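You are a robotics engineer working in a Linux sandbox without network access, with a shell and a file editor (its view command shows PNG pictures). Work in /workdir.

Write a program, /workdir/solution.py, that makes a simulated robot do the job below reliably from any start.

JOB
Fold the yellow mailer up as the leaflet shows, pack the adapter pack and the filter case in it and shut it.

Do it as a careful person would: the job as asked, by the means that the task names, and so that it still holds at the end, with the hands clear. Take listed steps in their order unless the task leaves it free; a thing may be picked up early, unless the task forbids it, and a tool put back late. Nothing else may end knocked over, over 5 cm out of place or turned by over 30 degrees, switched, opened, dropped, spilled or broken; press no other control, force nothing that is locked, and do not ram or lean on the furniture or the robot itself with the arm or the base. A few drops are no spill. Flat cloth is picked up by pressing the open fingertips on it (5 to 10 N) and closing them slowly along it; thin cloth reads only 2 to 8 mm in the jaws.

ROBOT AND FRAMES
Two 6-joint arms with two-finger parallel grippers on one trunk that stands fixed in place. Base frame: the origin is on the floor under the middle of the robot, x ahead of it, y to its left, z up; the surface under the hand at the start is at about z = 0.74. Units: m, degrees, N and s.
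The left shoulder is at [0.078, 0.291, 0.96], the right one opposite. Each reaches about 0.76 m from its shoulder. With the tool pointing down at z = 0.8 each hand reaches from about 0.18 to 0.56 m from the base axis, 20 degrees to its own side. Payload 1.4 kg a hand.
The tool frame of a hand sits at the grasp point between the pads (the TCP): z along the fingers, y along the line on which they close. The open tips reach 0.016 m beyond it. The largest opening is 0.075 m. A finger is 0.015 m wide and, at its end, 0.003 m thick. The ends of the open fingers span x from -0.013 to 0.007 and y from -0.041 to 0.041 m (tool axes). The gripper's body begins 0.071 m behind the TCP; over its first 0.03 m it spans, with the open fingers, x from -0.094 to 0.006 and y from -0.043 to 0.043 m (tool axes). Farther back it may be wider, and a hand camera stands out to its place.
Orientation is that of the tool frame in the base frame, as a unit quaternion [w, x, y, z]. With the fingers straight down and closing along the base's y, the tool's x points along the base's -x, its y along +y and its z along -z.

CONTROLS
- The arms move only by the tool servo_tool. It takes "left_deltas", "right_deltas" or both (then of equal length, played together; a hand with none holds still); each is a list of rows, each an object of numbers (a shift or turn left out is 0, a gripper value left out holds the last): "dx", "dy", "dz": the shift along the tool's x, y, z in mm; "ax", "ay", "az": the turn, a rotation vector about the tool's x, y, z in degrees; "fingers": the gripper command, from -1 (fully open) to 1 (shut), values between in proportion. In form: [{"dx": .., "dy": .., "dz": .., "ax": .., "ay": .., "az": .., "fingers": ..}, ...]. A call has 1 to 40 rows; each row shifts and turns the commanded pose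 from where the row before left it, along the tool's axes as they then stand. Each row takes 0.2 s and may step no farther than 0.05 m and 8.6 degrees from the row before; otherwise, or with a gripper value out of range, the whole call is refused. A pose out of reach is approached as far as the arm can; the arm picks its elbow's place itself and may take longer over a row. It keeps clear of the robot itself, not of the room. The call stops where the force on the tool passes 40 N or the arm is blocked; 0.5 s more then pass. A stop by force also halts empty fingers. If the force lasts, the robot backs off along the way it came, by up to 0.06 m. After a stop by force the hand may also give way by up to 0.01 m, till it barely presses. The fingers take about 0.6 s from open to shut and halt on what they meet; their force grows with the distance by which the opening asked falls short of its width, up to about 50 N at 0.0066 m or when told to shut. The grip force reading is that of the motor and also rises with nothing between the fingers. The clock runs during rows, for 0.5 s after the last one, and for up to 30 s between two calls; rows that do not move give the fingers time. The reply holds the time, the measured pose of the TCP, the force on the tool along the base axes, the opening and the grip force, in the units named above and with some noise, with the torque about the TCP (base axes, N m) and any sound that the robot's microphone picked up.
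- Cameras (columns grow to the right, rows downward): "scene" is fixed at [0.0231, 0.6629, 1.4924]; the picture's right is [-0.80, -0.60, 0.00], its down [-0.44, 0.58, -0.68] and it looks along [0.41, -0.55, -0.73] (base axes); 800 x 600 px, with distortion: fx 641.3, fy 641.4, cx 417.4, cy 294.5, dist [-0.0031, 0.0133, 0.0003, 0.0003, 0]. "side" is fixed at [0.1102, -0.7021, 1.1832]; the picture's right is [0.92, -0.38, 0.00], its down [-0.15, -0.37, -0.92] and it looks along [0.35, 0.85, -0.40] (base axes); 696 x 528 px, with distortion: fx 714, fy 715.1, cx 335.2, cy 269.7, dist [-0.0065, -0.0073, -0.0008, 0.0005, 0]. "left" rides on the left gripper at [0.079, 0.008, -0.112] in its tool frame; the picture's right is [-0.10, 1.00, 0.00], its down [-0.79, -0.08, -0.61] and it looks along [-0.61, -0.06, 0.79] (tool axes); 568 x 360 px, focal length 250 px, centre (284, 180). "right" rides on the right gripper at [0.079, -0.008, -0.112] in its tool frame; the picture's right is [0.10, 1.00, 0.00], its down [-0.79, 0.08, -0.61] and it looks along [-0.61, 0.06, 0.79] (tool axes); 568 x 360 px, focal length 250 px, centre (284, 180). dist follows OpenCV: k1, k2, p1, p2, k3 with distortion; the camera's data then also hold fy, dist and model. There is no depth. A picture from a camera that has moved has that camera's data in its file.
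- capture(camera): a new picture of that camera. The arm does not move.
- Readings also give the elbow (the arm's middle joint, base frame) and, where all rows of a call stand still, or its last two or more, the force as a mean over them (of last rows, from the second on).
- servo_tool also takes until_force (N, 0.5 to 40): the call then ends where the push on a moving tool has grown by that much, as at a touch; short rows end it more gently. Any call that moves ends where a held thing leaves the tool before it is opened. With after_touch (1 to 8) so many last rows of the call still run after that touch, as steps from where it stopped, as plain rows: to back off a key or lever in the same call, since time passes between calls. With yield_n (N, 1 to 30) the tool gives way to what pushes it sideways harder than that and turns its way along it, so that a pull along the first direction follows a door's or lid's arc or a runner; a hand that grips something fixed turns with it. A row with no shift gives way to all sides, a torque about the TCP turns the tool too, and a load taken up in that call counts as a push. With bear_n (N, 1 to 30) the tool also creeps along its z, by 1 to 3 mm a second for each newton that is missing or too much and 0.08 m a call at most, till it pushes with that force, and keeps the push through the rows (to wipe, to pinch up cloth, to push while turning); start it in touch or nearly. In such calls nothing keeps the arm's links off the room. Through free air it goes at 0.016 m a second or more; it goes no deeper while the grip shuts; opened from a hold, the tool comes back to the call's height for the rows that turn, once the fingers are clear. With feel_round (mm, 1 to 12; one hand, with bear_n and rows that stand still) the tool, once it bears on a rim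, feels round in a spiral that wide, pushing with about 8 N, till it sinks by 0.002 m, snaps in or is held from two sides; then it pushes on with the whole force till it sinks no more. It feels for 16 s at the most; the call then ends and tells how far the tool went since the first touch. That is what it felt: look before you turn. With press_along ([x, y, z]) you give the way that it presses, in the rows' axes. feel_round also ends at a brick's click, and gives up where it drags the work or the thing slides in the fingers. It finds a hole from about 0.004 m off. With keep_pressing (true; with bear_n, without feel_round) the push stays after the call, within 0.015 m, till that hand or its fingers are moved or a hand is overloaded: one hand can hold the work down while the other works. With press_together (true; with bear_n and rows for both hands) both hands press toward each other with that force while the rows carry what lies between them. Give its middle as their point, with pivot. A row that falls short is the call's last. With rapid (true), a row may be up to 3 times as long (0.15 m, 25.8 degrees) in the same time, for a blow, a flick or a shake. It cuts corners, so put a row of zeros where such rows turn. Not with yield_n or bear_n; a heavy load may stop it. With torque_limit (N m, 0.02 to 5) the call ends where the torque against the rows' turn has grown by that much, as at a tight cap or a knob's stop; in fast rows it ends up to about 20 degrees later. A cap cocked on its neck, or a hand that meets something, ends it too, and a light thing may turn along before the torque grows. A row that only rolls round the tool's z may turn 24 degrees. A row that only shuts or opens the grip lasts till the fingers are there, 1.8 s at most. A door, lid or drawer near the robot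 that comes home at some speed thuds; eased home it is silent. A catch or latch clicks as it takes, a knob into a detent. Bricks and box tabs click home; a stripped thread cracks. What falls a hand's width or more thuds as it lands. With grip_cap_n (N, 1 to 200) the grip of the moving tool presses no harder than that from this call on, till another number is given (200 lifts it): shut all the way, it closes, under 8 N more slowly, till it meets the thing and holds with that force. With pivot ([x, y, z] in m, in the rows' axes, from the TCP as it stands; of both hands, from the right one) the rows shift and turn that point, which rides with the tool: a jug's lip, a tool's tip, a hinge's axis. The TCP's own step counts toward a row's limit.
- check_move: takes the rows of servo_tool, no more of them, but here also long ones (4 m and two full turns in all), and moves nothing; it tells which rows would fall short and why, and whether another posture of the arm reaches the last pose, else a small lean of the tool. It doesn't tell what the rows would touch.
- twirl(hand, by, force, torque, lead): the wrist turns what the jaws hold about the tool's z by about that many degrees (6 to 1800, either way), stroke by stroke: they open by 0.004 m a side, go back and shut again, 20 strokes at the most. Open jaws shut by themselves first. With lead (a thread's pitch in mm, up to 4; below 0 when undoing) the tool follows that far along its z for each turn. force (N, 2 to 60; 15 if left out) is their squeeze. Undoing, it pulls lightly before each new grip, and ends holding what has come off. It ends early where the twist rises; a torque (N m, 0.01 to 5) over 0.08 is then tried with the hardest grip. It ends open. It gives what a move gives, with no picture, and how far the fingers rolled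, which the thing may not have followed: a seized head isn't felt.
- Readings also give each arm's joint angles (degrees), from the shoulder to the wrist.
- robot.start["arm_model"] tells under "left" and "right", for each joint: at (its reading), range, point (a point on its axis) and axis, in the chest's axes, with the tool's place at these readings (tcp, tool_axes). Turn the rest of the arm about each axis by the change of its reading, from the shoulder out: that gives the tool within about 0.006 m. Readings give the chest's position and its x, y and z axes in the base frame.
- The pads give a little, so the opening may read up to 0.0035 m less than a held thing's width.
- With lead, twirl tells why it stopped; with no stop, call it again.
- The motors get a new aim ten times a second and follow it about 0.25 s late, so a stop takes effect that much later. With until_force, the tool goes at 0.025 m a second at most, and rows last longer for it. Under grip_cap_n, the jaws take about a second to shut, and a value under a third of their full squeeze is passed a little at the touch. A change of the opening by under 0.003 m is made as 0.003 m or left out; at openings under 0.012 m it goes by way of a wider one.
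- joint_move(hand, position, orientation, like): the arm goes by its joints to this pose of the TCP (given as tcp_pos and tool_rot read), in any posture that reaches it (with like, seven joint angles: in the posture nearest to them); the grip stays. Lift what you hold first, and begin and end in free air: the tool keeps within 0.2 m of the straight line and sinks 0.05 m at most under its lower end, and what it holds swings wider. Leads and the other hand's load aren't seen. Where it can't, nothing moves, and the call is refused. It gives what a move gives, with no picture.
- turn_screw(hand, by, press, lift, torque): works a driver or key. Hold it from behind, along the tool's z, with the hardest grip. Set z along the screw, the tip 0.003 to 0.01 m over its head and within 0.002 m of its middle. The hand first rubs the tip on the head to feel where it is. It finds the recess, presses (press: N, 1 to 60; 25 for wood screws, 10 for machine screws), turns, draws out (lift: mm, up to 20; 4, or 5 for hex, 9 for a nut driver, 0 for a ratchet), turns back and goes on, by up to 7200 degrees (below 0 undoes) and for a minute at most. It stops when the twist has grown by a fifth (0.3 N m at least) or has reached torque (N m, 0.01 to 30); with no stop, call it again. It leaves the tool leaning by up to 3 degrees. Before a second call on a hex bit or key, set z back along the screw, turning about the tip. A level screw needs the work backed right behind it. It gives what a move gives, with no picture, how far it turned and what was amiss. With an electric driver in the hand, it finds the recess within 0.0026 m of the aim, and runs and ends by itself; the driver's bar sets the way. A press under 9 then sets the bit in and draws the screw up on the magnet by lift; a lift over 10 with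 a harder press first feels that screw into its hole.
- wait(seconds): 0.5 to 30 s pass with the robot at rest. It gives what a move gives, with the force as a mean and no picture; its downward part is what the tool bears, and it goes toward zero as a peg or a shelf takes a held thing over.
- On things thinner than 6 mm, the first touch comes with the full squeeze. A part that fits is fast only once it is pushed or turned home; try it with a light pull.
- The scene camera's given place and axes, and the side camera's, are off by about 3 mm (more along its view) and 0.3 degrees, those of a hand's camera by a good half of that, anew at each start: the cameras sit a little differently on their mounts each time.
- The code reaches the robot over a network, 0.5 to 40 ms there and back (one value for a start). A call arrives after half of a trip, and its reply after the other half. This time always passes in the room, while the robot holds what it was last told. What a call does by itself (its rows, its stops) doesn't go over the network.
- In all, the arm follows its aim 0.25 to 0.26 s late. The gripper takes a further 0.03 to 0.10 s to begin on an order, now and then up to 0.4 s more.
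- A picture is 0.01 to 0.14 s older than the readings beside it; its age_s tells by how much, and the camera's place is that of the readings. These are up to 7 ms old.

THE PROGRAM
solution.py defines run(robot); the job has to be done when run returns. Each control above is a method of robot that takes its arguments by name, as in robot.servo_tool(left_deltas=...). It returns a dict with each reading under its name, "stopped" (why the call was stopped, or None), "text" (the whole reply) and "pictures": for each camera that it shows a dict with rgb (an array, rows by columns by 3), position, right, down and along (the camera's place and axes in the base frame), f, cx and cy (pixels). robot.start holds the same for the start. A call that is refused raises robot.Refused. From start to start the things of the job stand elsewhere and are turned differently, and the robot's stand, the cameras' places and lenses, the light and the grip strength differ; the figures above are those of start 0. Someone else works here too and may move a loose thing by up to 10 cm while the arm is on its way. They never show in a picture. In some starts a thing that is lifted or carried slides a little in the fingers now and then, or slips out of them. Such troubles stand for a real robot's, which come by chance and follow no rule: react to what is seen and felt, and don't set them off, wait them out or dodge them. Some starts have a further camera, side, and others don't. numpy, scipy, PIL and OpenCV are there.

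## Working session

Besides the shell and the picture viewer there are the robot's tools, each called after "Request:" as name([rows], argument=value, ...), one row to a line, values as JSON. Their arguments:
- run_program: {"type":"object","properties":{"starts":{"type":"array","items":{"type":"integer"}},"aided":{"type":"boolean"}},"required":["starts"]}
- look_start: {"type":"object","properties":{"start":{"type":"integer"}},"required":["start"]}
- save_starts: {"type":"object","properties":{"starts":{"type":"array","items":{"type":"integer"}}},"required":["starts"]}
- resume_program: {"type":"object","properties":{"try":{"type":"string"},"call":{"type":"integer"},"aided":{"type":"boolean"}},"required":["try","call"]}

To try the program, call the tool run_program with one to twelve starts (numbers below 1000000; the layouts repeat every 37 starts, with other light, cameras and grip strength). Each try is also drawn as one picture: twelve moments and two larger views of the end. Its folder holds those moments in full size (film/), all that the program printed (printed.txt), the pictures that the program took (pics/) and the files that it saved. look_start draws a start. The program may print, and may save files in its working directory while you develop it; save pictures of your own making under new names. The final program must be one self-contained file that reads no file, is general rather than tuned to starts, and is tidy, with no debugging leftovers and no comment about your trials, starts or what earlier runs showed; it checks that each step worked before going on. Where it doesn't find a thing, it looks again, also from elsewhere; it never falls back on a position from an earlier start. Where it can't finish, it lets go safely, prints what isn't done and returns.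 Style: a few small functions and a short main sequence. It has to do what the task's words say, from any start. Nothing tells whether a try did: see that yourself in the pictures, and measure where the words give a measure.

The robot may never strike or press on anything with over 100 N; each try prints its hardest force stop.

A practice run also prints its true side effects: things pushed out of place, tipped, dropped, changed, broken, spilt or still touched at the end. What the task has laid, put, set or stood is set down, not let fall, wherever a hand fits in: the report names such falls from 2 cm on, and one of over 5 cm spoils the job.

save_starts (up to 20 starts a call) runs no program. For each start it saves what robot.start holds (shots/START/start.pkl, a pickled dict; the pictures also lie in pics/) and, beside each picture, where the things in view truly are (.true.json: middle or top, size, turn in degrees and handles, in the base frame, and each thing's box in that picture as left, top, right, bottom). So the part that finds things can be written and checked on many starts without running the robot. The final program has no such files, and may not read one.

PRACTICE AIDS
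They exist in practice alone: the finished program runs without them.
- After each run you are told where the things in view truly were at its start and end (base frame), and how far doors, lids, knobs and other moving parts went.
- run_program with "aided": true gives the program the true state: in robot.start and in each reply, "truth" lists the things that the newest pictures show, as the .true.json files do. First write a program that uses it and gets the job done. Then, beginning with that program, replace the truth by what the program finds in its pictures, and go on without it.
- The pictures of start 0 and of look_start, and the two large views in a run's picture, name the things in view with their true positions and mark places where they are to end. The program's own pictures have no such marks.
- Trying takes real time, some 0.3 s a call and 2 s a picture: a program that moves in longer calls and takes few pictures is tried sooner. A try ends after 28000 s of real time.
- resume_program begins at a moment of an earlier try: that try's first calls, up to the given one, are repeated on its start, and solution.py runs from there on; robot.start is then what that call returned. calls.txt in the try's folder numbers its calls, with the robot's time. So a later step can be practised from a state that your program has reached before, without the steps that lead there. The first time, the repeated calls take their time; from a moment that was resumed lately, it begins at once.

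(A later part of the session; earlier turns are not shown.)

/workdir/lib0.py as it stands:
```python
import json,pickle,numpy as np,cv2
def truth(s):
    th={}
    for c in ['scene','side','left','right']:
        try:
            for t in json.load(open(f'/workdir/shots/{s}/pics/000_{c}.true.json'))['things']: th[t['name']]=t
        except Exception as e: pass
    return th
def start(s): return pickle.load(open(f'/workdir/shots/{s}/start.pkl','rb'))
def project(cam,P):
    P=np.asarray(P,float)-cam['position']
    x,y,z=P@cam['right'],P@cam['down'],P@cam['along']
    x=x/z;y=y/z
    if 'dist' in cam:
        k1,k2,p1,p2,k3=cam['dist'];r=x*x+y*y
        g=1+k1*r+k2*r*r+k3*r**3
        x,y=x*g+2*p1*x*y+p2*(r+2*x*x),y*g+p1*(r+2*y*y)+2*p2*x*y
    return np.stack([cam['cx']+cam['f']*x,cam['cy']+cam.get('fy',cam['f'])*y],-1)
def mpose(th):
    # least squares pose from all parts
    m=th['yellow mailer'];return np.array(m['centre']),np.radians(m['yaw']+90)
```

Request:
run_program(starts=[0], aided=true)

```text
start 0: the program ran to its end; ended at 23 s after 22 calls; force stops 0; side effects: none; picture: runs/003_start0/film.png
truly, at the start (base frame, m): yellow mailer middle [0.395, 0.176, 0.741], turned -80.0 degrees; adapter pack middle [0.385, -0.105, 0.753], turned -3.0 degrees; yellow mailer inside top [0.399, 0.177, 0.743], turned -80.0 degrees; filter case middle [0.379, -0.195, 0.752], turned -3.0 degrees; goods tray middle [0.382, -0.15, 0.746], turned -3.0 degrees; yellow mailer right inner wall middle [0.427, -0.007, 0.741], turned to 0.0 degrees (shut 90.0, open 0.0); yellow mailer right front ear middle [0.33, 0.053, 0.741], turned to -0.0 degrees (shut 90.0, open 0.0); yellow mailer right wall top middle [0.422, 0.026, 0.741], turned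 to 0.0 degrees (shut 90.0, open 0.0); yellow mailer right outer wall middle [0.416, 0.059, 0.741], turned to -0.0 degrees (shut 90.0, open 0.0); yellow mailer front wall middle [0.309, 0.161, 0.741], turned to 0.0 degrees (shut 90.0, open 0.0); yellow mailer left front ear middle [0.291, 0.269, 0.741], turned to -0.0 degrees (shut 90.0, open 0.0); yellow mailer left outer wall middle [0.374, 0.293, 0.741], turned to -0.0 degrees (shut 90.0, open 0.0); yellow mailer right back ear middle [0.498, 0.083, 0.741], turned to 0.0 degrees (shut 90.0, open 0.0); yellow mailer back wall middle [0.481, 0.191, 0.741], turned to -0.0 degrees (shut 90.0, open 0.0); yellow mailer left wall top middle [0.368, 0.327, 0.741], turned to 0.0 degrees (shut 90.0, open 0.0); yellow mailer left inner wall middle [0.362, 0.359, 0.741], turned to 0.0 degrees (shut 90.0, open 0.0)
truly, at the end (base frame, m): yellow mailer middle [0.395, 0.176, 0.741], turned -80.0 degrees; adapter pack middle [0.385, -0.105, 0.753], turned -3.0 degrees; yellow mailer inside top [0.399, 0.177, 0.743], turned -80.0 degrees; filter case middle [0.379, -0.195, 0.752], turned -3.0 degrees; yellow mailer front wall middle [0.309, 0.161, 0.741], turned to 0.0 degrees (shut 90.0, open 0.0); yellow mailer right front ear middle [0.33, 0.053, 0.741], turned to -0.0 degrees (shut 90.0, open 0.0); yellow mailer left front ear middle [0.291, 0.269, 0.741], turned to -0.0 degrees (shut 90.0, open 0.0); goods tray middle [0.382, -0.15, 0.746], turned -3.0 degrees; yellow mailer right outer wall middle [0.416, 0.059, 0.741], turned to -0.0 degrees (shut 90.0, open 0.0); yellow mailer left outer wall middle [0.374, 0.293, 0.741], turned to -0.0 degrees (shut 90.0, open 0.0); yellow mailer right wall top middle [0.422, 0.026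, 0.741], turned to 0.0 degrees (shut 90.0, open 0.0); yellow mailer right inner wall middle [0.427, -0.007, 0.741], turned to 0.0 degrees (shut 90.0, open 0.0); yellow mailer left wall top middle [0.368, 0.327, 0.741], turned to 0.0 degrees (shut 90.0, open 0.0); yellow mailer back wall middle [0.481, 0.191, 0.741], turned to -0.0 degrees (shut 90.0, open 0.0); yellow mailer left inner wall middle [0.362, 0.359, 0.741], turned to 0.0 degrees (shut 90.0, open 0.0); yellow mailer right back ear middle [0.498, 0.083, 0.741], turned to 0.0 degrees (shut 90.0, open 0.0)
truly, parts that move: yellow mailer right inner wall turns from 90 (shut) to 0 (open) degrees: 0 at the start, 0 to 0 on the way, 0 at the end; yellow mailer right front ear turns from 90 (shut) to 0 (open) degrees: -0 at the start, -0 to -0 on the way, -0 at the end; yellow mailer right wall top turns from 90 (shut) to 0 (open) degrees: 0 at the start, 0 to 0 on the way, 0 at the end; yellow mailer right outer wall turns from 90 (shut) to 0 (open) degrees: -0 at the start, -0 to -0 on the way, -0 at the end; yellow mailer front wall turns from 90 (shut) to 0 (open) degrees: 0 at the start, 0 to 0 on the way, 0 at the end; yellow mailer left front ear turns from 90 (shut) to 0 (open) degrees: -0 at the start, -0 to -0 on the way, -0 at the end; yellow mailer left outer wall turns from 90 (shut) to 0 (open) degrees: -0 at the start, -0 to -0 on the way, -0 at the end; yellow mailer right back ear turns from 90 (shut) to 0 (open) degrees: 0 at the start, 0 to 0 on the way, 0 at the end
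mailer front wall', 'centre': [0.309, 0.161, 0.741], 'moves': 'turns', 'axis': [-0.18, 0.98, 0.0], 'pivot': [0.339, 0.166, 0.741], 'now': 0.0, 'shut_open': [90.0, 0.0]}, {'name': 'yellow mailer right front ear', 'centre': [0.33, 0.053, 0.741], 'handles': [[0.337, 0.034, 0.741]], 'moves': 'turns', 'axis': [-0.98, -0.18, 0.0], 'pivot': [0.323, 0.077, 0.741], 'now': -0.0, 'shut_open': [90.0, 0.0]}, {'name': 'yellow mailer left front ear', 'centre': [0.291, 0.269, 0.741], 'handles': [[0.292, 0.289, 0.741]], 'moves': 'turns', 'axis': [0.98, 0.18, 0.0], 'pivot': [0.293, 0.244, 0.741], 'now': -0.0, 'shut_open': [90.0, 0.0]}, {'name': 'goods tray', 'centre': [0.382, -0.15, 0.746], 'size': [0.12, 0.2, 0.013], 'yaw': -3.0, 'tilt': 0, 'foot_top_z': [0.74, 0.753]}, {'name': 'yellow mailer right outer wall', 'centre': [0.416, 0.059, 0.741], 'moves': 'turns', 'axis': [-0.98, -0.18, 0.0], 'pivot': [0.41, 0.089, 0.741], 'now': -0.0, 'shut_open': [90.0, 0.0]}, {'name': 'yellow mailer left outer wall', 'centre': [0.374, 0.293, 0.741], 'moves': 'turns', 'axis': [0.98, 0.18, 0.0], 'pivot': [0.379, 0.263, 0.741], 'now': -0.0, 'shut_open': [90.0, 0.0]}, {'name': 'yellow mailer right wall top', 'centre': [0.422, 0.026, 0.741], 'moves': 'turns', 'axis': [-0.98, -0.18, 0.0], 'pivot': [0.421, 0.029, 0.741], 'now': 0.0, 'shut_open': [90.0, 0.0]}, {'name': 'yellow mailer right inner wall', 'centre': [0.427, -0.007, 0.741], 'handles': [[0.431, -0.029, 0.741]], 'moves': 'turns', 'axis': [-0.98, -0.18, 0.0], 'pivot': [0.422, 0.023, 0.741], 'now': 0.0, 'shut_open': [90.0, 0.0]}, {'name': 'yellow mailer left wall top', 'centre': [0.368, 0.327, 0.741], 'moves': 'turns', 'axis': [0.98, 0.18, 0.0], 'pivot': [0.369, 0.323, 0.741], 'now': 0.0, 'shut_open': [90.0, 0.0]}, {'name': 'yellow mailer back wall', 'centre':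 [0.481, 0.191, 0.741], 'moves': 'turns', 'axis': [0.18, -0.98, 0.0], 'pivot': [0.45, 0.186, 0.741], 'now': -0.0, 'shut_open': [90.0, 0.0]}, {'name': 'yellow mailer left inner wall', 'centre': [0.362, 0.359, 0.741], 'handles': [[0.358, 0.381, 0.741]], 'moves': 'turns', 'axis': [0.98, 0.18, 0.0], 'pivot': [0.367, 0.33, 0.741], 'now': 0.0, 'shut_open': [90.0, 0.0]}, {'name': 'yellow mailer right back ear', 'centre': [0.498, 0.083, 0.741], 'handles': [[0.498, 0.063, 0.741]], 'moves': 'turns', 'axis': [-0.98, -0.18, 0.0], 'pivot': [0.496, 0.108, 0.741], 'now': 0.0, 'shut_open': [90.0, 0.0]}]}
wait 43.72 22.6 [0.2783, 0.1496, 0.8978] [-0.003, 0.003, 1.0, -0.001] [1.9, -1.3, -0.2] None []
```

```bash
cd /workdir; ls runs/003_start0 runs/003_start0/*/; cut -c1-420 runs/003_start0/printed.txt; cat runs/003_start0/calls.txt | cut -c1-200 | head -8
```

```text
runs/003_start0:
calls.txt
film
film.png
pics
printed.txt
solution.py

runs/003_start0/film/:
00_0s.png
01_0s.png
02_6s.png
03_6s.png
04_11s.png
05_11s.png
06_21s.png
07_21s.png
08_21s.png
09_21s.png
10_23s.png
11_23s.png

runs/003_start0/pics/:
000_left.json
000_left.png
000_right.json
000_right.png
000_scene.json
000_scene.png
000_side.json
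000_side.png
021_left.json
021_left.png
022_right.json
022_right.png
023_scene.json
023_scene.png
024_side.json
024_side.png
/workdir/runs/003_start0 ['.link', 'solution.py', 'printed.txt', 'pics'] True 3.13.15 (main, Aug  5 2026, 12:25:43) [GCC 15.3.0]
['Refused', 'start']
['stopped', 'text', 'clock', 'left_tcp_pos', 'left_tool_rot', 'left_wrist_force', 'left_torque', 'left_gripper_width', 'left_gripper_force', 'left_joint angles', 'left_elbow', 'right_tcp_pos', 'right_tool_rot', 'right_wrist_force', 'right_torque', 'right_gripper_width', 'right_gripper_force', 'right_joint angles', 'right_elbow', 'chest position', 'chest axes', 'truth', 'pictures', 'arm_model']
[{'name': 'yellow mailer', 'centre': [0.395, 0.176, 0.741], 'size': [0.176, 0.113, 0.003], 'yaw': -80.0, 'tilt': 0, 'foot_top_z': [0.74, 0.743]}, {'name': 'adapter pack', 'centre': [0.385, -0.105, 0.753], 'size': [0.052, 0.072, 0.018], 'yaw': -3.0, 'tilt': 0, 'foot_top_z': [0.744, 0.762]}, {'name': 'yellow mailer inside', 'top': [0.399, 0.177, 0.743], 'size': [0.132, 0.086], 'yaw': -80.0}, {'name': 'filter case', 'ce
zero 1.34 0.8 [0.2982, 0.1488, 1.0181] [-0.001, 0.002, 1.0, -0.002] [0.2, -0.2, -0.9] None []
clock: 0.8
left_tcp_pos: [0.2982, 0.1488, 1.0181]
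left_tool_rot: [-0.001, 0.002, 1.0, -0.002]
left_wrist_force: [0.2, -0.2, -0.9]
left_mean force: [-0.3, -0.16, -0.6]
left_torque: [0.0, 0.01, 0.0]
left_gripper_width: 0.0749
left_gripper_force: 0.0
left_joint angles: [28.1, 11.2, 0.0, 83.6, 85.2, 89.8, 27.9]
left_elbow: [0.123, 0.2671, 1.2191]
right_tcp_pos: [0.3228, -0.0881, 0.953]
right_tool_rot: [0.002, -0.001, 1.0, 0.001]
right_wrist_force: [0.2, -0.1, -1.3]
right_mean force: [0.41, 0.47, -0.31]
right_torque: [-0.03, -0.03, 0.01]
right_gripper_width: 0.0749
right_gripper_force: 0.0
right_joint angles: [34.7, 22.2, 0.0, 84.0, 73.5, 90.1, 34.6]
right_elbow: [0.158, -0.232, 1.2041]
left joints allow a turn about the tool's z of: [150.0, -90.0]
chest position: [0.0001, -0.0001, 0.9599]
chest axes: [[1.0, 0.0, 0.0], [0.0, 1.0, 0.0], [0.0, 0.0, 1.0]]
['stopped', 'text', 'clock', 'left_tcp_pos', 'left_tool_rot', 'left_wrist_force', 'left_mean force', 'left_torque', 'left_gripper_width', 'left_gripper_force', 'left_joint angles', 'left_elbow', 'right_tcp_pos', 'right_tool_rot', 'right_wrist_force', 'right_mean force', 'right_torque', 'right_gripper_width', 'right_gripper_force', 'right_joint angles', 'right_elbow', "left joints allow a turn about the tool's z of", 
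dz40 2.89 1.8 [0.298, 0.1491, 0.9783] [-0.001, 0.002, 1.0, -0.001] [1.8, -1.7, 3.0] None []
dz40 4.4 2.7 [0.2983, 0.1484, 0.9394] [-0.001, 0.001, 1.0, -0.002] [-0.1, -0.4, 1.4] None []
dz40 5.94 3.6 [0.2986, 0.1482, 0.8993] [-0.001, 0.001, 1.0, -0.002] [-1.3, -1.1, 2.3] None []
zero 7.46 4.6 [0.2982, 0.1482, 0.8989] [-0.001, 0.002, 1.0, -0.001] [0.1, -0.2, 0.4] None []
zero 9.03 5.5 [0.2982, 0.1482, 0.8988] [-0.001, 0.002, 1.0, -0.001] [-0.7, 0.7, 1.3] None []
zero 11.56 6.4 [0.2982, 0.1482, 0.8988] [-0.001, 0.002, 1.0, -0.001] [-1.0, -0.1, 0.2] None []
dy1 12.73 7.2 [0.2978, 0.1498, 0.8977] [-0.002, 0.001, 1.0, -0.001] [1.1, -1.2, 0.0] None []
dy1 13.96 7.9 [0.298, 0.1502, 0.8977] [-0.003, 0.001, 1.0, -0.001] [1.6, -1.5, -0.3] None []
dy1 15.2 8.7 [0.2973, 0.1519, 0.8975] [-0.003, 0.001, 1.0, 0.0] [2.7, -2.1, 0.0] None []
dy1 16.49 9.4 [0.2981, 0.1523, 0.8982] [-0.002, 0.001, 1.0, -0.001] [0.5, -1.4, -1.2] None []
dy-1 17.81 10.1 [0.2981, 0.1518, 0.8981] [-0.002, 0.001, 1.0, -0.001] [-1.8, 1.4, 0.2] None []
dy-1 19.27 10.9 [0.2979, 0.1515, 0.8981] [-0.002, 0.002, 1.0, -0.001] [-2.8, 0.9, 0.4] None []
dy-1 21.5 11.6 [0.2978, 0.15, 0.8982] [-0.002, 0.003, 1.0, -0.001] [-2.8, 2.8, 0.5] None []
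dy-1 22.64 12.3 [0.2979, 0.15, 0.8982] [-0.002, 0.003, 1.0, -0.001] [-2.7, 2.3, -0.6] None []
40rows 33.62 20.9 [0.2784, 0.1496, 0.8978] [-0.003, 0.003, 1.0, -0.001] [2.7, -1.0, 0.3] None []
{'stopped': None, 'text': 'every row is in reach', 'every row is in reach': '', 'truth': [{'name': 'yellow mailer', 'centre': [0.395, 0.176, 0.741], 'size': [0.176, 0.113, 0.003], 'yaw': -80.0, 'tilt': 0, 'foot_top_z': [0.74, 0.743]}, {'name': 'adapter pack', 'centre': [0.385, -0.105, 0.753], 'size': [0.052, 0.072, 0.018], 'yaw': -3.0, 'tilt': 0, 'foot_top_z': [0.744, 0.762]}, {'name': 'yellow mailer inside', 'top': 
check 34.83 None None None None None []
left 35.64 None None None None None ['left']
right 36.48 None None None None None ['right']
scene 38.59 None None None None None ['scene']
side 41.67 None None None None None ['side']
{'stopped': None, 'text': 'taken', 'taken': '', 'truth': [{'name': 'yellow mailer', 'centre': [0.395, 0.176, 0.741], 'size': [0.176, 0.113, 0.003], 'yaw': -80.0, 'tilt': 0, 'foot_top_z': [0.74, 0.743]}, {'name': 'adapter pack', 'centre': [0.385, -0.105, 0.753], 'size': [0.052, 0.072, 0.018], 'yaw': -3.0, 'tilt': 0, 'foot_top_z': [0.744, 0.762]}, {'name': 'yellow mailer inside', 'top': [0.399, 0.177, 0.743], 'size': [
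wait 43.72 22.6 [0.2783, 0.1496, 0.8978] [-0.003, 0.003, 1.0, -0.001] [1.9, -1.3, -0.2] None []
1 0.8 s servo_tool
2 1.8 s servo_tool
3 2.7 s servo_tool
4 3.6 s servo_tool
5 4.6 s servo_tool
6 5.5 s servo_tool
7 6.4 s servo_tool
8 7.2 s servo_tool
```

```bash
cd /workdir; python3 - <<'E'
from lib0 import *
np.set_printoptions(precision=4,suppress=True)
from scipy.spatial.transform import Rotation as Rot
# zero-pose model from arm_model
for s in [0,1,5,22]:
  d=start(s)
  print(s,d['chest position'],d['chest axes'][0])
  for h in ['left','right']:
    m=d['arm_model'][h];P=np.array(m['point']);A=np.array(m['axis']);tcp=np.array(m['tcp']);T=np.array(m['tool_axes'])
    tgt=[0,0,0,90,0,90,0]
    T=T.T
    for j in range(7):
        if j==2: continue
        R=Rot.from_rotvec(A[j]/np.linalg.norm(A[j])*np.radians(tgt[j]-m['at'][j])).as_matrix()
        o=P[j].copy();P[j+1:]=(P[j+1:]-o)@R.T+o;A[j+1:]=A[j+1:]@R.T;tcp=R@(tcp-o)+o;T=R@T
    if s<2: print(h,P,A,tcp,T,sep='\n')
    else: print(h,P[0],tcp, d[h+'_tcp_pos'],d[h+'_tool_rot'])
    cam=d['pictures'][h];q=d[h+'_tool_rot'];R=Rot.from_quat(q,scalar_first=True).as_matrix()
    print('cam',(cam['position']-d[h+'_tcp_pos'])@R,cam['right']@R,cam['along']@R,cam['f'],cam['rgb'].shape)
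E
python3 -c "
import cv2,numpy as np
a=cv2.imread('/workdir/shots/1/pics/000_scene.png');b=cv2.imread('/workdir/shots/0/pics/000_side.png');c=cv2.imread('/workdir/shots/0/pics/000_right.png')
g=lambda a:(255*(a/255.)**0.55).astype('uint8')
A=cv2.resize(g(a[60:380,340:660]),None,fx=2.5,fy=2.5,interpolation=cv2.INTER_CUBIC);B=cv2.resize(g(b[0:320,150:470]),None,fx=2.5,fy=2.5,interpolation=cv2.INTER_CUBIC)
cv2.imwrite('/workdir/v/a.png',np.hstack([A,B]))
"
```

```text
0 [0.0001, -0.0001, 0.9599] [1.0, -0.0004, 0.0]
left
[[ 0.06    0.3    -0.0409]
 [ 0.08    0.3     0.    ]
 [ 0.08    0.3     0.    ]
 [ 0.08    0.2999  0.264 ]
 [ 0.325   0.3     0.324 ]
 [ 0.399   0.3     0.3636]
 [ 0.4343  0.3     0.3241]]
[[ 0.      0.     -1.    ]
 [ 0.0001  1.      0.    ]
 [ 0.      0.      0.    ]
 [ 0.0001  1.     -0.    ]
 [ 0.0001  1.      0.    ]
 [-0.0001  0.      1.    ]
 [-1.      0.0002 -0.0001]]
[0.5653 0.2999 0.2801]
[[ 0.0001  0.0001  1.    ]
 [-0.0001  1.     -0.0002]
 [-1.     -0.0001  0.0001]]
cam [ 0.0788  0.0081 -0.1122] [-0.0972  0.9952  0.0015] [-0.6087 -0.0607  0.7909] 250.3 (360, 568, 3)
right
[[ 0.06   -0.3    -0.0409]
 [ 0.08   -0.3     0.    ]
 [ 0.08   -0.3     0.    ]
 [ 0.08   -0.3     0.264 ]
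 [ 0.325  -0.3     0.324 ]
 [ 0.399  -0.3001  0.3635]
 [ 0.4343 -0.3     0.324 ]]
[[ 0.      0.      1.    ]
 [ 0.      1.0001  0.    ]
 [ 0.      0.      0.    ]
 [ 0.      1.0001 -0.    ]
 [ 0.      1.0001 -0.    ]
 [ 0.0001 -0.     -1.0001]
 [ 1.     -0.0001  0.    ]]
[ 0.5653 -0.3001  0.28  ]
[[ 0.      0.0001  1.    ]
 [-0.      1.     -0.0001]
 [-1.     -0.      0.    ]]
cam [ 0.0793 -0.0071 -0.1129] [0.0973 0.9953 0.002 ] [-0.6094  0.058   0.7909] 250.3 (360, 568, 3)
1 [-0.0, -0.0001, 0.9601] [1.0, -0.0004, 0.0]
left
[[ 0.06    0.3    -0.0409]
 [ 0.08    0.3     0.    ]
 [ 0.08    0.3     0.    ]
 [ 0.0799  0.3     0.264 ]
 [ 0.325   0.2999  0.324 ]
 [ 0.399   0.3     0.3635]
 [ 0.4343  0.2999  0.324 ]]
[[ 0.      0.     -1.    ]
 [ 0.0001  1.      0.    ]
 [ 0.      0.      0.    ]
 [ 0.0001  1.      0.    ]
 [ 0.0001  1.      0.    ]
 [ 0.     -0.      1.    ]
 [-1.      0.0001  0.    ]]
[0.5653 0.2999 0.28  ]
[[-0.      0.0001  1.    ]
 [-0.0001  1.     -0.0001]
 [-1.     -0.0001 -0.    ]]
cam [ 0.0792  0.0077 -0.1124] [-0.0985  0.9951 -0.0011] [-0.6093 -0.0595  0.7907] 250.3 (360, 568, 3)
right
[[ 0.06   -0.3    -0.0409]
 [ 0.08   -0.3     0.    ]
 [ 0.08   -0.3     0.    ]
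 [ 0.08   -0.2999  0.264 ]
 [ 0.325  -0.2999  0.324 ]
 [ 0.399  -0.3     0.3635]
 [ 0.4343 -0.3     0.3241]]
[[ 0.      0.      1.    ]
 [ 0.      1.      0.    ]
 [ 0.      0.      0.    ]
 [ 0.      1.     -0.    ]
 [ 0.      1.     -0.    ]
 [ 0.0001 -0.     -1.    ]
 [ 1.     -0.0001  0.0001]]
[ 0.5653 -0.3001  0.28  ]
[[ 0.0001  0.0001  1.    ]
 [-0.      1.     -0.0001]
 [-1.     -0.      0.0001]]
cam [ 0.0798 -0.0084 -0.1134] [ 0.0974  0.9952 -0.0012] [-0.6105  0.0607  0.7897] 250.3 (360, 568, 3)
5 [-0.0001, -0.0, 0.9601] [1.0, -0.0004, 0.0]
left [ 0.06    0.3    -0.0409] [0.5653 0.3    0.28  ] [0.3088, 0.246, 0.9789] [0.0, 0.001, 1.0, -0.002]
cam [ 0.0787  0.0077 -0.1121] [-0.0967  0.9953 -0.0003] [-0.6092 -0.0589  0.7908] 250.3 (360, 568, 3)
right [ 0.06   -0.3    -0.0409] [ 0.5653 -0.2999  0.2801] [0.2937, -0.41, 1.008] [0.0, 0.002, 1.0, -0.005]
cam [ 0.0786 -0.0072 -0.1132] [ 0.0988  0.9952 -0.0011] [-0.6091  0.0613  0.7907] 250.3 (360, 568, 3)
22 [-0.0001, 0.0, 0.9601] [1.0, -0.0004, 0.0]
left [ 0.06    0.3    -0.0409] [0.5653 0.3    0.28  ] [0.3527, 0.4869, 0.9529] [0.0, -0.002, 1.0, 0.005]
cam [ 0.079   0.0075 -0.1117] [-0.1004  0.9949 -0.0017] [-0.6093 -0.06    0.7908] 250.3 (360, 568, 3)
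right [ 0.06   -0.3    -0.0409] [ 0.5653 -0.3     0.28  ] [0.3692, -0.1969, 0.9537] [-0.001, -0.002, 1.0, 0.002]
cam [ 0.079  -0.0085 -0.1134] [ 0.0955  0.9954 -0.0008] [-0.6088  0.0591  0.791 ] 250.3 (360, 568, 3)
```

View /workdir/v/a.png

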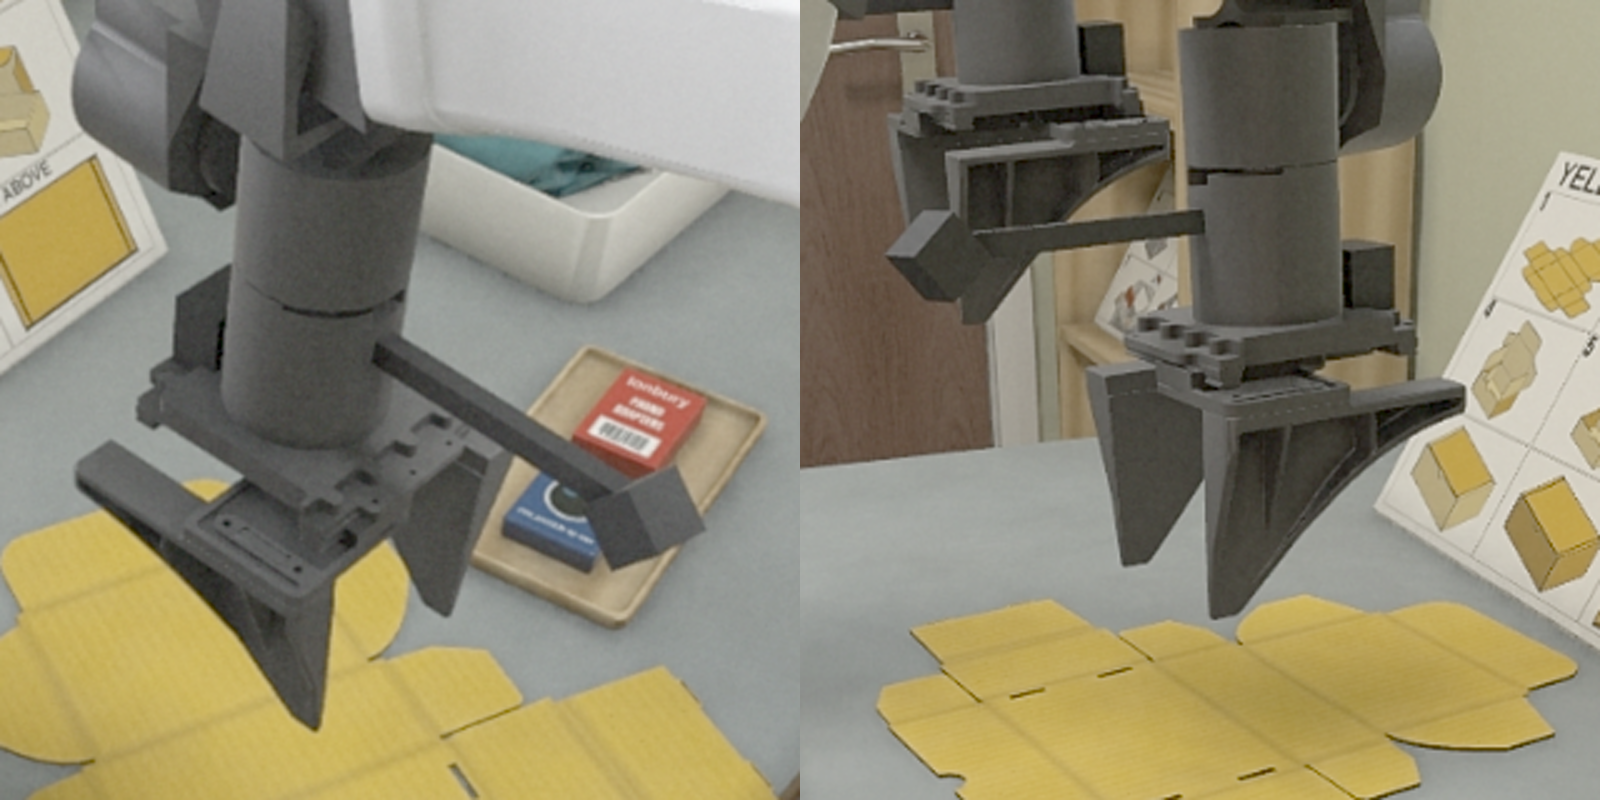

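```bash
cd /workdir; cat > kin.py <<'E'
import numpy as np
from scipy.spatial.transform import Rotation as Rot
SIDE={'left':1,'right':-1}
def turn(axis,deg):
    a=np.asarray(axis,float);return Rot.from_rotvec(a/np.linalg.norm(a)*np.radians(deg)).as_matrix()
X,Y,Z=np.eye(3)
def pose(p=(0,0,0),R=np.eye(3)):
    T=np.eye(4);T[:3,:3]=R;T[:3,3]=p;return T
def inv(T): return pose(-T[:3,:3].T@T[:3,3],T[:3,:3].T)
def apply(T,P): return np.asarray(P,float)@T[:3,:3].T+T[:3,3]
def rotvec(R): return Rot.from_matrix(R).as_rotvec(degrees=True)
DOWN=np.diag([-1.,1,-1])
TOOL0=np.array([[0,0,1.],[0,1,0],[-1,0,0]])
LIM=np.array([[-148,173],[-88,118],[2,175],[-88,88],[2,178],[-118,118.]])
def chain(hand,q):
    s=SIDE[hand]
    steps=[((60,300*s,960),-s*Z,q[0]),((20,0,0),Y,q[1]),((0,0,264),Y,q[2]-90),((245,0,60),Y,q[3]),((74,0,0),s*Z,q[4]-90),((0,0,0),-s*X,q[5])]
    T=np.eye(4);out=[]
    for p,a,d in steps:
        T=T@pose(p,turn(a,d));out.append(T)
    return out+[T@pose((166.3,0,-44),TOOL0)]
def fk(hand,q): return chain(hand,q)[-1]
def ik(hand,T):
    s=SIDE[hand];R=T[:3,:3]
    W=T[:3,3]-R@[44,0,166.3]-[60,300*s,960]
    yaw=np.degrees(np.arctan2(W[1],W[0]));Rl=turn(Z,-yaw)@R@TOOL0.T
    z=Rl[:,0];side=np.degrees(np.arcsin(np.clip(z[1],-1,1)));pitch=np.degrees(np.arctan2(-z[2],z[0]))
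    if pitch<-90: pitch+=360
    M=(turn(Y,pitch)@turn(Z,side)).T@Rl;roll=np.degrees(np.arctan2(M[2,1],M[1,1]))
    r=np.hypot(W[0],W[1])-20-74*np.cos(np.radians(pitch));h=W[2]+74*np.sin(np.radians(pitch))
    d=np.hypot(r,h);a,b=264,np.hypot(245,60)
    if d>a+b: return None
    q2=90-np.degrees(np.arctan2(h,r)+np.arccos(np.clip((a*a+d*d-b*b)/(2*a*d),-1,1)))
    q3=180-np.degrees(np.arccos(np.clip((a*a+b*b-d*d)/(2*a*b),-1,1)))+np.degrees(np.arctan2(60,245))
    return np.array([-s*yaw,q2,q3,pitch-q2-(q3-90),90+s*side,-s*roll])
def margin(hand,T):
    q=ik(hand,T)
    if q is None: return -99
    return min((q-LIM[:,0]).min(),(LIM[:,1]-q).min(),q[2]-14)
def readpose(r,h): return pose(np.array(r[h+'_tcp_pos'])*1000,Rot.from_quat(r[h+'_tool_rot'],scalar_first=True).as_matrix())
def readq(r,h): return np.delete(np.array(r[h+'_joint angles']),2)
def blend(A,B,t): return pose(A[:3,3]+t*(B[:3,3]-A[:3,3]),A[:3,:3]@Rot.from_rotvec(t*rotvec(A[:3,:3].T@B[:3,:3]),degrees=True).as_matrix())
E
cat > dev.py <<'E'
import numpy as np,pickle,time
from kin import *
np.set_printoptions(precision=1,suppress=True,linewidth=200)
class Bot:
    def __init__(s,robot):
        s.robot=robot;s.r=robot.start;s.cmd={h:readpose(s.r,h) for h in SIDE};s.log=[];s.n=0
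        s.grip={h:1-2*s.r[h+'_gripper_width']/0.075 for h in SIDE}
        s.grip={h:float(np.clip(g,-1,1)) for h,g in s.grip.items()}
        s.truth={t['name'].replace('yellow mailer ',''):t for t in s.r.get('truth',[])}
    def note(s,r):
        s.n+=1
        for t in r.get('truth',[]): s.truth[t['name'].replace('yellow mailer ','')]=t
    def play(s,paths,**kw):
        """paths: hand -> list of (pose, fingers), one per row"""
        n=max(len(p) for p in paths.values())
        for i in range(0,n,40):
            args={}
            for h,p in paths.items():
                p=(p+[p[-1]]*(n-len(p)))[i:i+40];rows=[]
                for T,g in p:
                    D=inv(s.cmd[h])@T;s.cmd[h]=T;s.grip[h]=g
                    rows.append(dict(zip(['dx','dy','dz','ax','ay','az','fingers'],map(float,[*D[:3,3],*rotvec(D[:3,:3]),g]))))
                args[h+'_deltas']=rows
            s.r=s.robot.servo_tool(**args,**kw);s.note(s.r)
            s.log.append(dict(n=s.n,kind='move',cmd=dict(s.cmd),r={k:v for k,v in s.r.items() if k not in('pictures',)}))
            if s.r['stopped']:
                print('STOP',s.n,s.r['stopped'])
                for h in paths: s.cmd[h]=readpose(s.r,h)
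                return False
        return True
    def line(s,h,goals,speed=200,spin=40,grip=None,start=None):
        A=s.cmd[h] if start is None else start;g=s.grip[h] if grip is None else grip;out=[]
        for B in (goals if isinstance(goals,list) else [goals]):
            D=inv(A)@B;n=max(1,int(np.ceil(max(np.linalg.norm(D[:3,3])/speed,np.linalg.norm(rotvec(D[:3,:3]))/spin)/0.2)))
            out+=[(blend(A,B,(i+1)/n),g) for i in range(n)];A=B
        return out
    def go(s,h,goals,speed=200,spin=40,grip=None,**kw): return s.play({h:s.line(h,goals,speed,spin,grip)},**kw)
    def both(s,L,R,speed=200,spin=40,gl=None,gr=None,**kw): return s.play({'left':s.line('left',L,speed,spin,gl),'right':s.line('right',R,speed,spin,gr)},**kw)
    def snap(s,c,tag=''):
        r=s.robot.capture(camera=c);s.note(r);p=r['pictures'][c]
        s.log.append(dict(n=s.n,kind='pic',cam=c,pic=p,tag=tag,cmd=dict(s.cmd),truth=r.get('truth'),r={k:v for k,v in s.r.items() if k not in('pictures','arm_model')}))
        return p
    def show(s,h,tag=''):
        r=s.r;T=readpose(r,h)
        print(s.n,tag,h[0],'pos',T[:3,3],'err',T[:3,3]-s.cmd[h][:3,3],'rot',rotvec(T[:3,:3]@s.cmd[h][:3,:3].T),'F',r[h+'_wrist_force'],'w',r[h+'_gripper_width'])
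    def angles(s):
        return ' '.join(f"{''.join(w[0] for w in k.split())}={t['now']:.0f}" for k,t in sorted(s.truth.items()) if 'now' in t)+f" M{s.truth['yellow mailer']['centre']} {s.truth['yellow mailer']['yaw']}"
    def save(s): pickle.dump(s.log,open('log.pkl','wb'))
E
python3 - <<'E'
from lib0 import *;from kin import *
for s in [0,5]:
  d=start(s)
  for h in SIDE:
    print(readq(d,h),ik(h,readpose(d,h)).round(1),(inv(fk(h,readq(d,h)))@readpose(d,h))[:3,3].round(1))
q=np.array([20,30,80,40,60,50.]);print(ik('left',fk('left',q)),ik('right',fk('right',q)))
E
cat > solution.py <<'E'
import sys;sys.path.insert(0,'/workdir')
from dev import *
def run(robot):
    b=Bot(robot)
    m=b.truth['yellow mailer'];c=np.array(m['centre'])*1000
    rng=np.random.default_rng(1)
    def sample(h):
        while True:
            R=turn(Z,rng.uniform(-80,80)+(40 if h=='right' else 0))@turn(X,rng.uniform(-35,35))@turn(Y,rng.uniform(-25,45))@DOWN
            look=R@turn(Y,-15)@Z
            tgt=c+[rng.uniform(-20,80),rng.uniform(-60,60),0]
            p=tgt-look*rng.uniform(200,330)-R@[79,0,-112]
            T=pose(p,R)
            if p[2]>800 and p[2]<1000 and margin(h,T)>10 and p[0]>250 and p[0]<480: return T
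    park={'left':pose((300,450,950),DOWN),'right':pose((300,-250,950),DOWN)}
    for h in ['left','right']:
        o='right' if h=='left' else 'left'
        b.go(o,park[o])
        Ts=[sample(h) for i in range(14)]
        while Ts:
            Ts.sort(key=lambda T:np.linalg.norm(rotvec(T[:3,:3].T@b.cmd[h][:3,:3])))
            b.go(h,Ts.pop(0));b.show(h);b.snap(h)
    b.both(pose((330,200,850),DOWN),park['right'])
    b.go('left',pose((380,180,780),DOWN),grip=1)
    for z in [765,761,758,755,752,749,746,743,743,743,749,755,761,770]:
        b.go('left',pose((380,180,z),DOWN),speed=20);b.show('left',z)
    b.snap('left')
    b.save()
E
```

```text
[28.1 11.2 83.6 85.2 89.8 27.9] [28.1 11.2 83.6 85.3 89.8 27.9] [ 0.1  0.1 -0.1]
[34.7 22.2 84.  73.5 90.1 34.6] [34.6 22.2 84.1 73.5 90.  34.5] [ 0.  -0.3  0.2]
[10.3  5.5 99.1 75.4 89.8 10.3] [10.3  5.5 99.1 75.4 89.8 10.2] [-0.2 -0.2 -0.1]
[-21.3   5.9  92.   81.9  90.5 -21.2] [-21.3   5.9  92.1  81.9  90.5 -21.1] [ 0.3 -0.2  0.1]
[20. 30. 80. 40. 60. 50.] [20. 30. 80. 40. 60. 50.]
```

Request:
run_program(starts=[0], aided=true)

```text
start 0: the program ran to its end; ended at 61 s after 75 calls; force stops 0; side effects: none; picture: runs/004_start0/film.png
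truly, at the start (base frame, m): yellow mailer middle [0.395, 0.176, 0.741], turned -80.0 degrees; adapter pack middle [0.385, -0.105, 0.753], turned -3.0 degrees; yellow mailer inside top [0.399, 0.177, 0.743], turned -80.0 degrees; filter case middle [0.379, -0.195, 0.752], turned -3.0 degrees; goods tray middle [0.382, -0.15, 0.746], turned -3.0 degrees; yellow mailer right inner wall middle [0.427, -0.007, 0.741], turned to 0.0 degrees (shut 90.0, open 0.0); yellow mailer right front ear middle [0.33, 0.053, 0.741], turned to -0.0 degrees (shut 90.0, open 0.0); yellow mailer right wall top middle [0.422, 0.026, 0.741], turned to 0.0 degrees (shut 90.0, open 0.0); yellow mailer right outer wall middle [0.416, 0.059, 0.741], turned to -0.0 degrees (shut 90.0, open 0.0); yellow mailer front wall middle [0.309, 0.161, 0.741], turned to 0.0 degrees (shut 90.0, open 0.0); yellow mailer left front ear middle [0.291, 0.269, 0.741], turned to -0.0 degrees (shut 90.0, open 0.0); yellow mailer left outer wall middle [0.374, 0.293, 0.741], turned to -0.0 degrees (shut 90.0, open 0.0); yellow mailer right back ear middle [0.498, 0.083, 0.741], turned to 0.0 degrees (shut 90.0, open 0.0); yellow mailer back wall middle [0.481, 0.191, 0.741], turned to -0.0 degrees (shut 90.0, open 0.0); yellow mailer left wall top middle [0.368, 0.327, 0.741], turned to 0.0 degrees (shut 90.0, open 0.0); yellow mailer left inner wall middle [0.362, 0.359, 0.741], turned to 0.0 degrees (shut 90.0, open 0.0)
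truly, at the end (base frame, m): yellow mailer middle [0.395, 0.176, 0.741], turned -80.0 degrees; adapter pack middle [0.385, -0.105, 0.753], turned -3.0 degrees; yellow mailer inside top [0.399, 0.177, 0.743], turned -80.0 degrees; filter case middle [0.379, -0.195, 0.752], turned -3.0 degrees; yellow mailer front wall middle [0.309, 0.161, 0.742], turned to 0.0 degrees (shut 90.0, open 0.0); yellow mailer back wall middle [0.481, 0.191, 0.742], turned to 0.0 degrees (shut 90.0, open 0.0); yellow mailer left outer wall middle [0.374, 0.293, 0.742], turned to 0.0 degrees (shut 90.0, open 0.0); yellow mailer right outer wall middle [0.416, 0.059, 0.742], turned to 0.0 degrees (shut 90.0, open 0.0); yellow mailer left front ear middle [0.291, 0.269, 0.742], turned to 0.0 degrees (shut 90.0, open 0.0); yellow mailer right front ear middle [0.33, 0.053, 0.742], turned to 0.0 degrees (shut 90.0, open 0.0); yellow mailer left back ear middle [0.46, 0.299, 0.742], turned to 0.0 degrees (shut 90.0, open 0.0); yellow mailer left wall top middle [0.368, 0.327, 0.742], turned to -0.0 degrees (shut 90.0, open 0.0); yellow mailer right back ear middle [0.498, 0.083, 0.742], turned to 0.0 degrees (shut 90.0, open 0.0); yellow mailer right wall top middle [0.421, 0.026, 0.742], turned to -0.0 degrees (shut 90.0, open 0.0); yellow mailer left inner wall middle [0.362, 0.359, 0.742], turned to -0.0 degrees (shut 90.0, open 0.0); yellow mailer lid middle [0.565, 0.206, 0.742], turned to -0.0 degrees (shut 90.0, open 0.0)
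truly, parts that move: yellow mailer right inner wall turns from 90 (shut) to 0 (open) degrees: 0 at the start, 0 to 0 on the way, 0 at the end; yellow mailer right front ear turns from 90 (shut) to 0 (open) degrees: -0 at the start, -0 to -0 on the way, 0 at the end; yellow mailer right wall top turns from 90 (shut) to 0 (open) degrees: 0 at the start, 0 to 0 on the way, -0 at the end; yellow mailer right outer wall turns from 90 (shut) to 0 (open) degrees: -0 at the start, -0 to -0 on the way, 0 at the end; yellow mailer front wall turns from 90 (shut) to 0 (open) degrees: 0 at the start, 0 to 0 on the way, 0 at the end; yellow mailer left front ear turns from 90 (shut) to 0 (open) degrees: -0 at the start, -0 to -0 on the way, 0 at the end; yellow mailer left outer wall turns from 90 (shut) to 0 (open) degrees: -0 at the start, -0 to -0 on the way, 0 at the end; yellow mailer right back ear turns from 90 (shut) to 0 (open) degrees: 0 at the start, 0 to 0 on the way, 0 at the end
.1, -8.1, 0.8] w 0.0749
37  r pos [420.   97.9 850.6] err [-1.   0.5 -0.9] rot [-0.1  0.2  0. ] F [6.1, 5.5, -2.0] w 0.0749
39  r pos [450.9  88.1 871.9] err [0.2 0.3 2.1] rot [ 0.2 -0.3  0.1] F [4.2, 2.1, 0.3] w 0.0749
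41  r pos [412.2  76.8 885.9] err [1.1 1.6 0.8] rot [-0.2 -0.2 -0.1] F [3.9, 2.7, -0.2] w 0.0749
43  r pos [439.9 137.9 890.9] err [2.  1.9 1.3] rot [ 0.5 -0.4  0.2] F [-7.0, -5.1, -1.0] w 0.0749
45  r pos [389.8 109.  869.6] err [0.1 2.3 1.2] rot [0.3 0.2 0.1] F [6.0, 6.6, -1.9] w 0.0749
47  r pos [313.7  62.5 908.6] err [ 0.2  0.2 -1.1] rot [-0.1  0.   0.4] F [4.0, 4.5, 0.2] w 0.0749
49  r pos [425.2  99.2 831.4] err [ 0.1 -1.3 -1.9] rot [-0.1  0.  -0.1] F [-8.8, -7.4, -1.2] w 0.0749
51  r pos [380.3 116.8 898.3] err [ 1.2 -1.8 -1.5] rot [-0.2 -0.  -0.1] F [6.4, 5.9, -0.4] w 0.0749
53  r pos [410.5 130.3 849.2] err [0.8 0.5 0.2] rot [ 0.3 -0.6 -0.2] F [-7.9, -7.0, -0.4] w 0.0749
55  r pos [324.1 164.1 904.9] err [-0.9  0.3 -3. ] rot [ 0.1  0.4 -0.2] F [-1.6, -2.4, -2.1] w 0.0749
57  r pos [410.2 180.8 845.6] err [ 0.3  0.9 -0.6] rot [-0.3 -0.1 -0.3] F [4.4, 7.6, 0.0] w 0.0749
61 765 l pos [380.4 180.7 765.6] err [0.4 0.7 0.6] rot [-0.3  0.1 -0. ] F [-1.5, -1.1, 0.8] w 0.0
62 761 l pos [380.5 180.7 761.2] err [0.5 0.7 0.2] rot [-0.3  0.1 -0. ] F [0.4, 0.0, 1.9] w 0.0
63 758 l pos [380.4 180.1 758.7] err [0.4 0.1 0.7] rot [-0.2  0.2 -0. ] F [-3.7, 1.5, 2.2] w 0.0
64 755 l pos [380.2 180.3 758.2] err [0.2 0.3 3.2] rot [-0.2  0.2 -0. ] F [0.4, 0.5, 8.0] w 0.0
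65 752 l pos [379.8 180.1 757.6] err [-0.2  0.1  5.6] rot [-0.2  0.3 -0.1] F [-1.7, 0.8, 14.5] w 0.0
66 749 l pos [379.3 180.2 757.1] err [-0.7  0.2  8.1] rot [-0.2  0.6 -0.1] F [-0.1, 0.7, 20.5] w 0.0
67 746 l pos [379.2 180.4 756.6] err [-0.8  0.4 10.6] rot [-0.3  0.7 -0.1] F [-0.3, 1.5, 26.0] w 0.0
68 743 l pos [377.1 181.2 755.2] err [-2.9  1.2 12.2] rot [-0.2  1.3 -0.1] F [1.8, 1.4, 29.0] w 0.0
69 743 l pos [377.1 181.1 755.1] err [-2.9  1.1 12.1] rot [-0.2  1.3 -0.1] F [0.2, 0.6, 28.5] w 0.0
70 743 l pos [377.1 181.1 755.1] err [-2.9  1.1 12.1] rot [-0.2  1.3 -0.1] F [1.6, 2.0, 28.8] w 0.0
71 749 l pos [379.6 180.1 757.2] err [-0.4  0.1  8.2] rot [-0.6  0.7 -0.1] F [4.1, 2.2, 19.6] w 0.0
72 755 l pos [380.  180.  758.2] err [0.  0.  3.2] rot [-0.6  0.3 -0.1] F [-1.2, 1.1, 7.5] w 0.0
73 761 l pos [380.4 179.7 760.3] err [ 0.4 -0.3 -0.7] rot [-0.3  0.2 -0.2] F [2.5, -0.6, -0.7] w 0.0
74 770 l pos [380.5 179.2 769.3] err [ 0.5 -0.8 -0.7] rot [-0.5  0.1 -0.1] F [4.2, -0.6, -2.8] w 0.0
```

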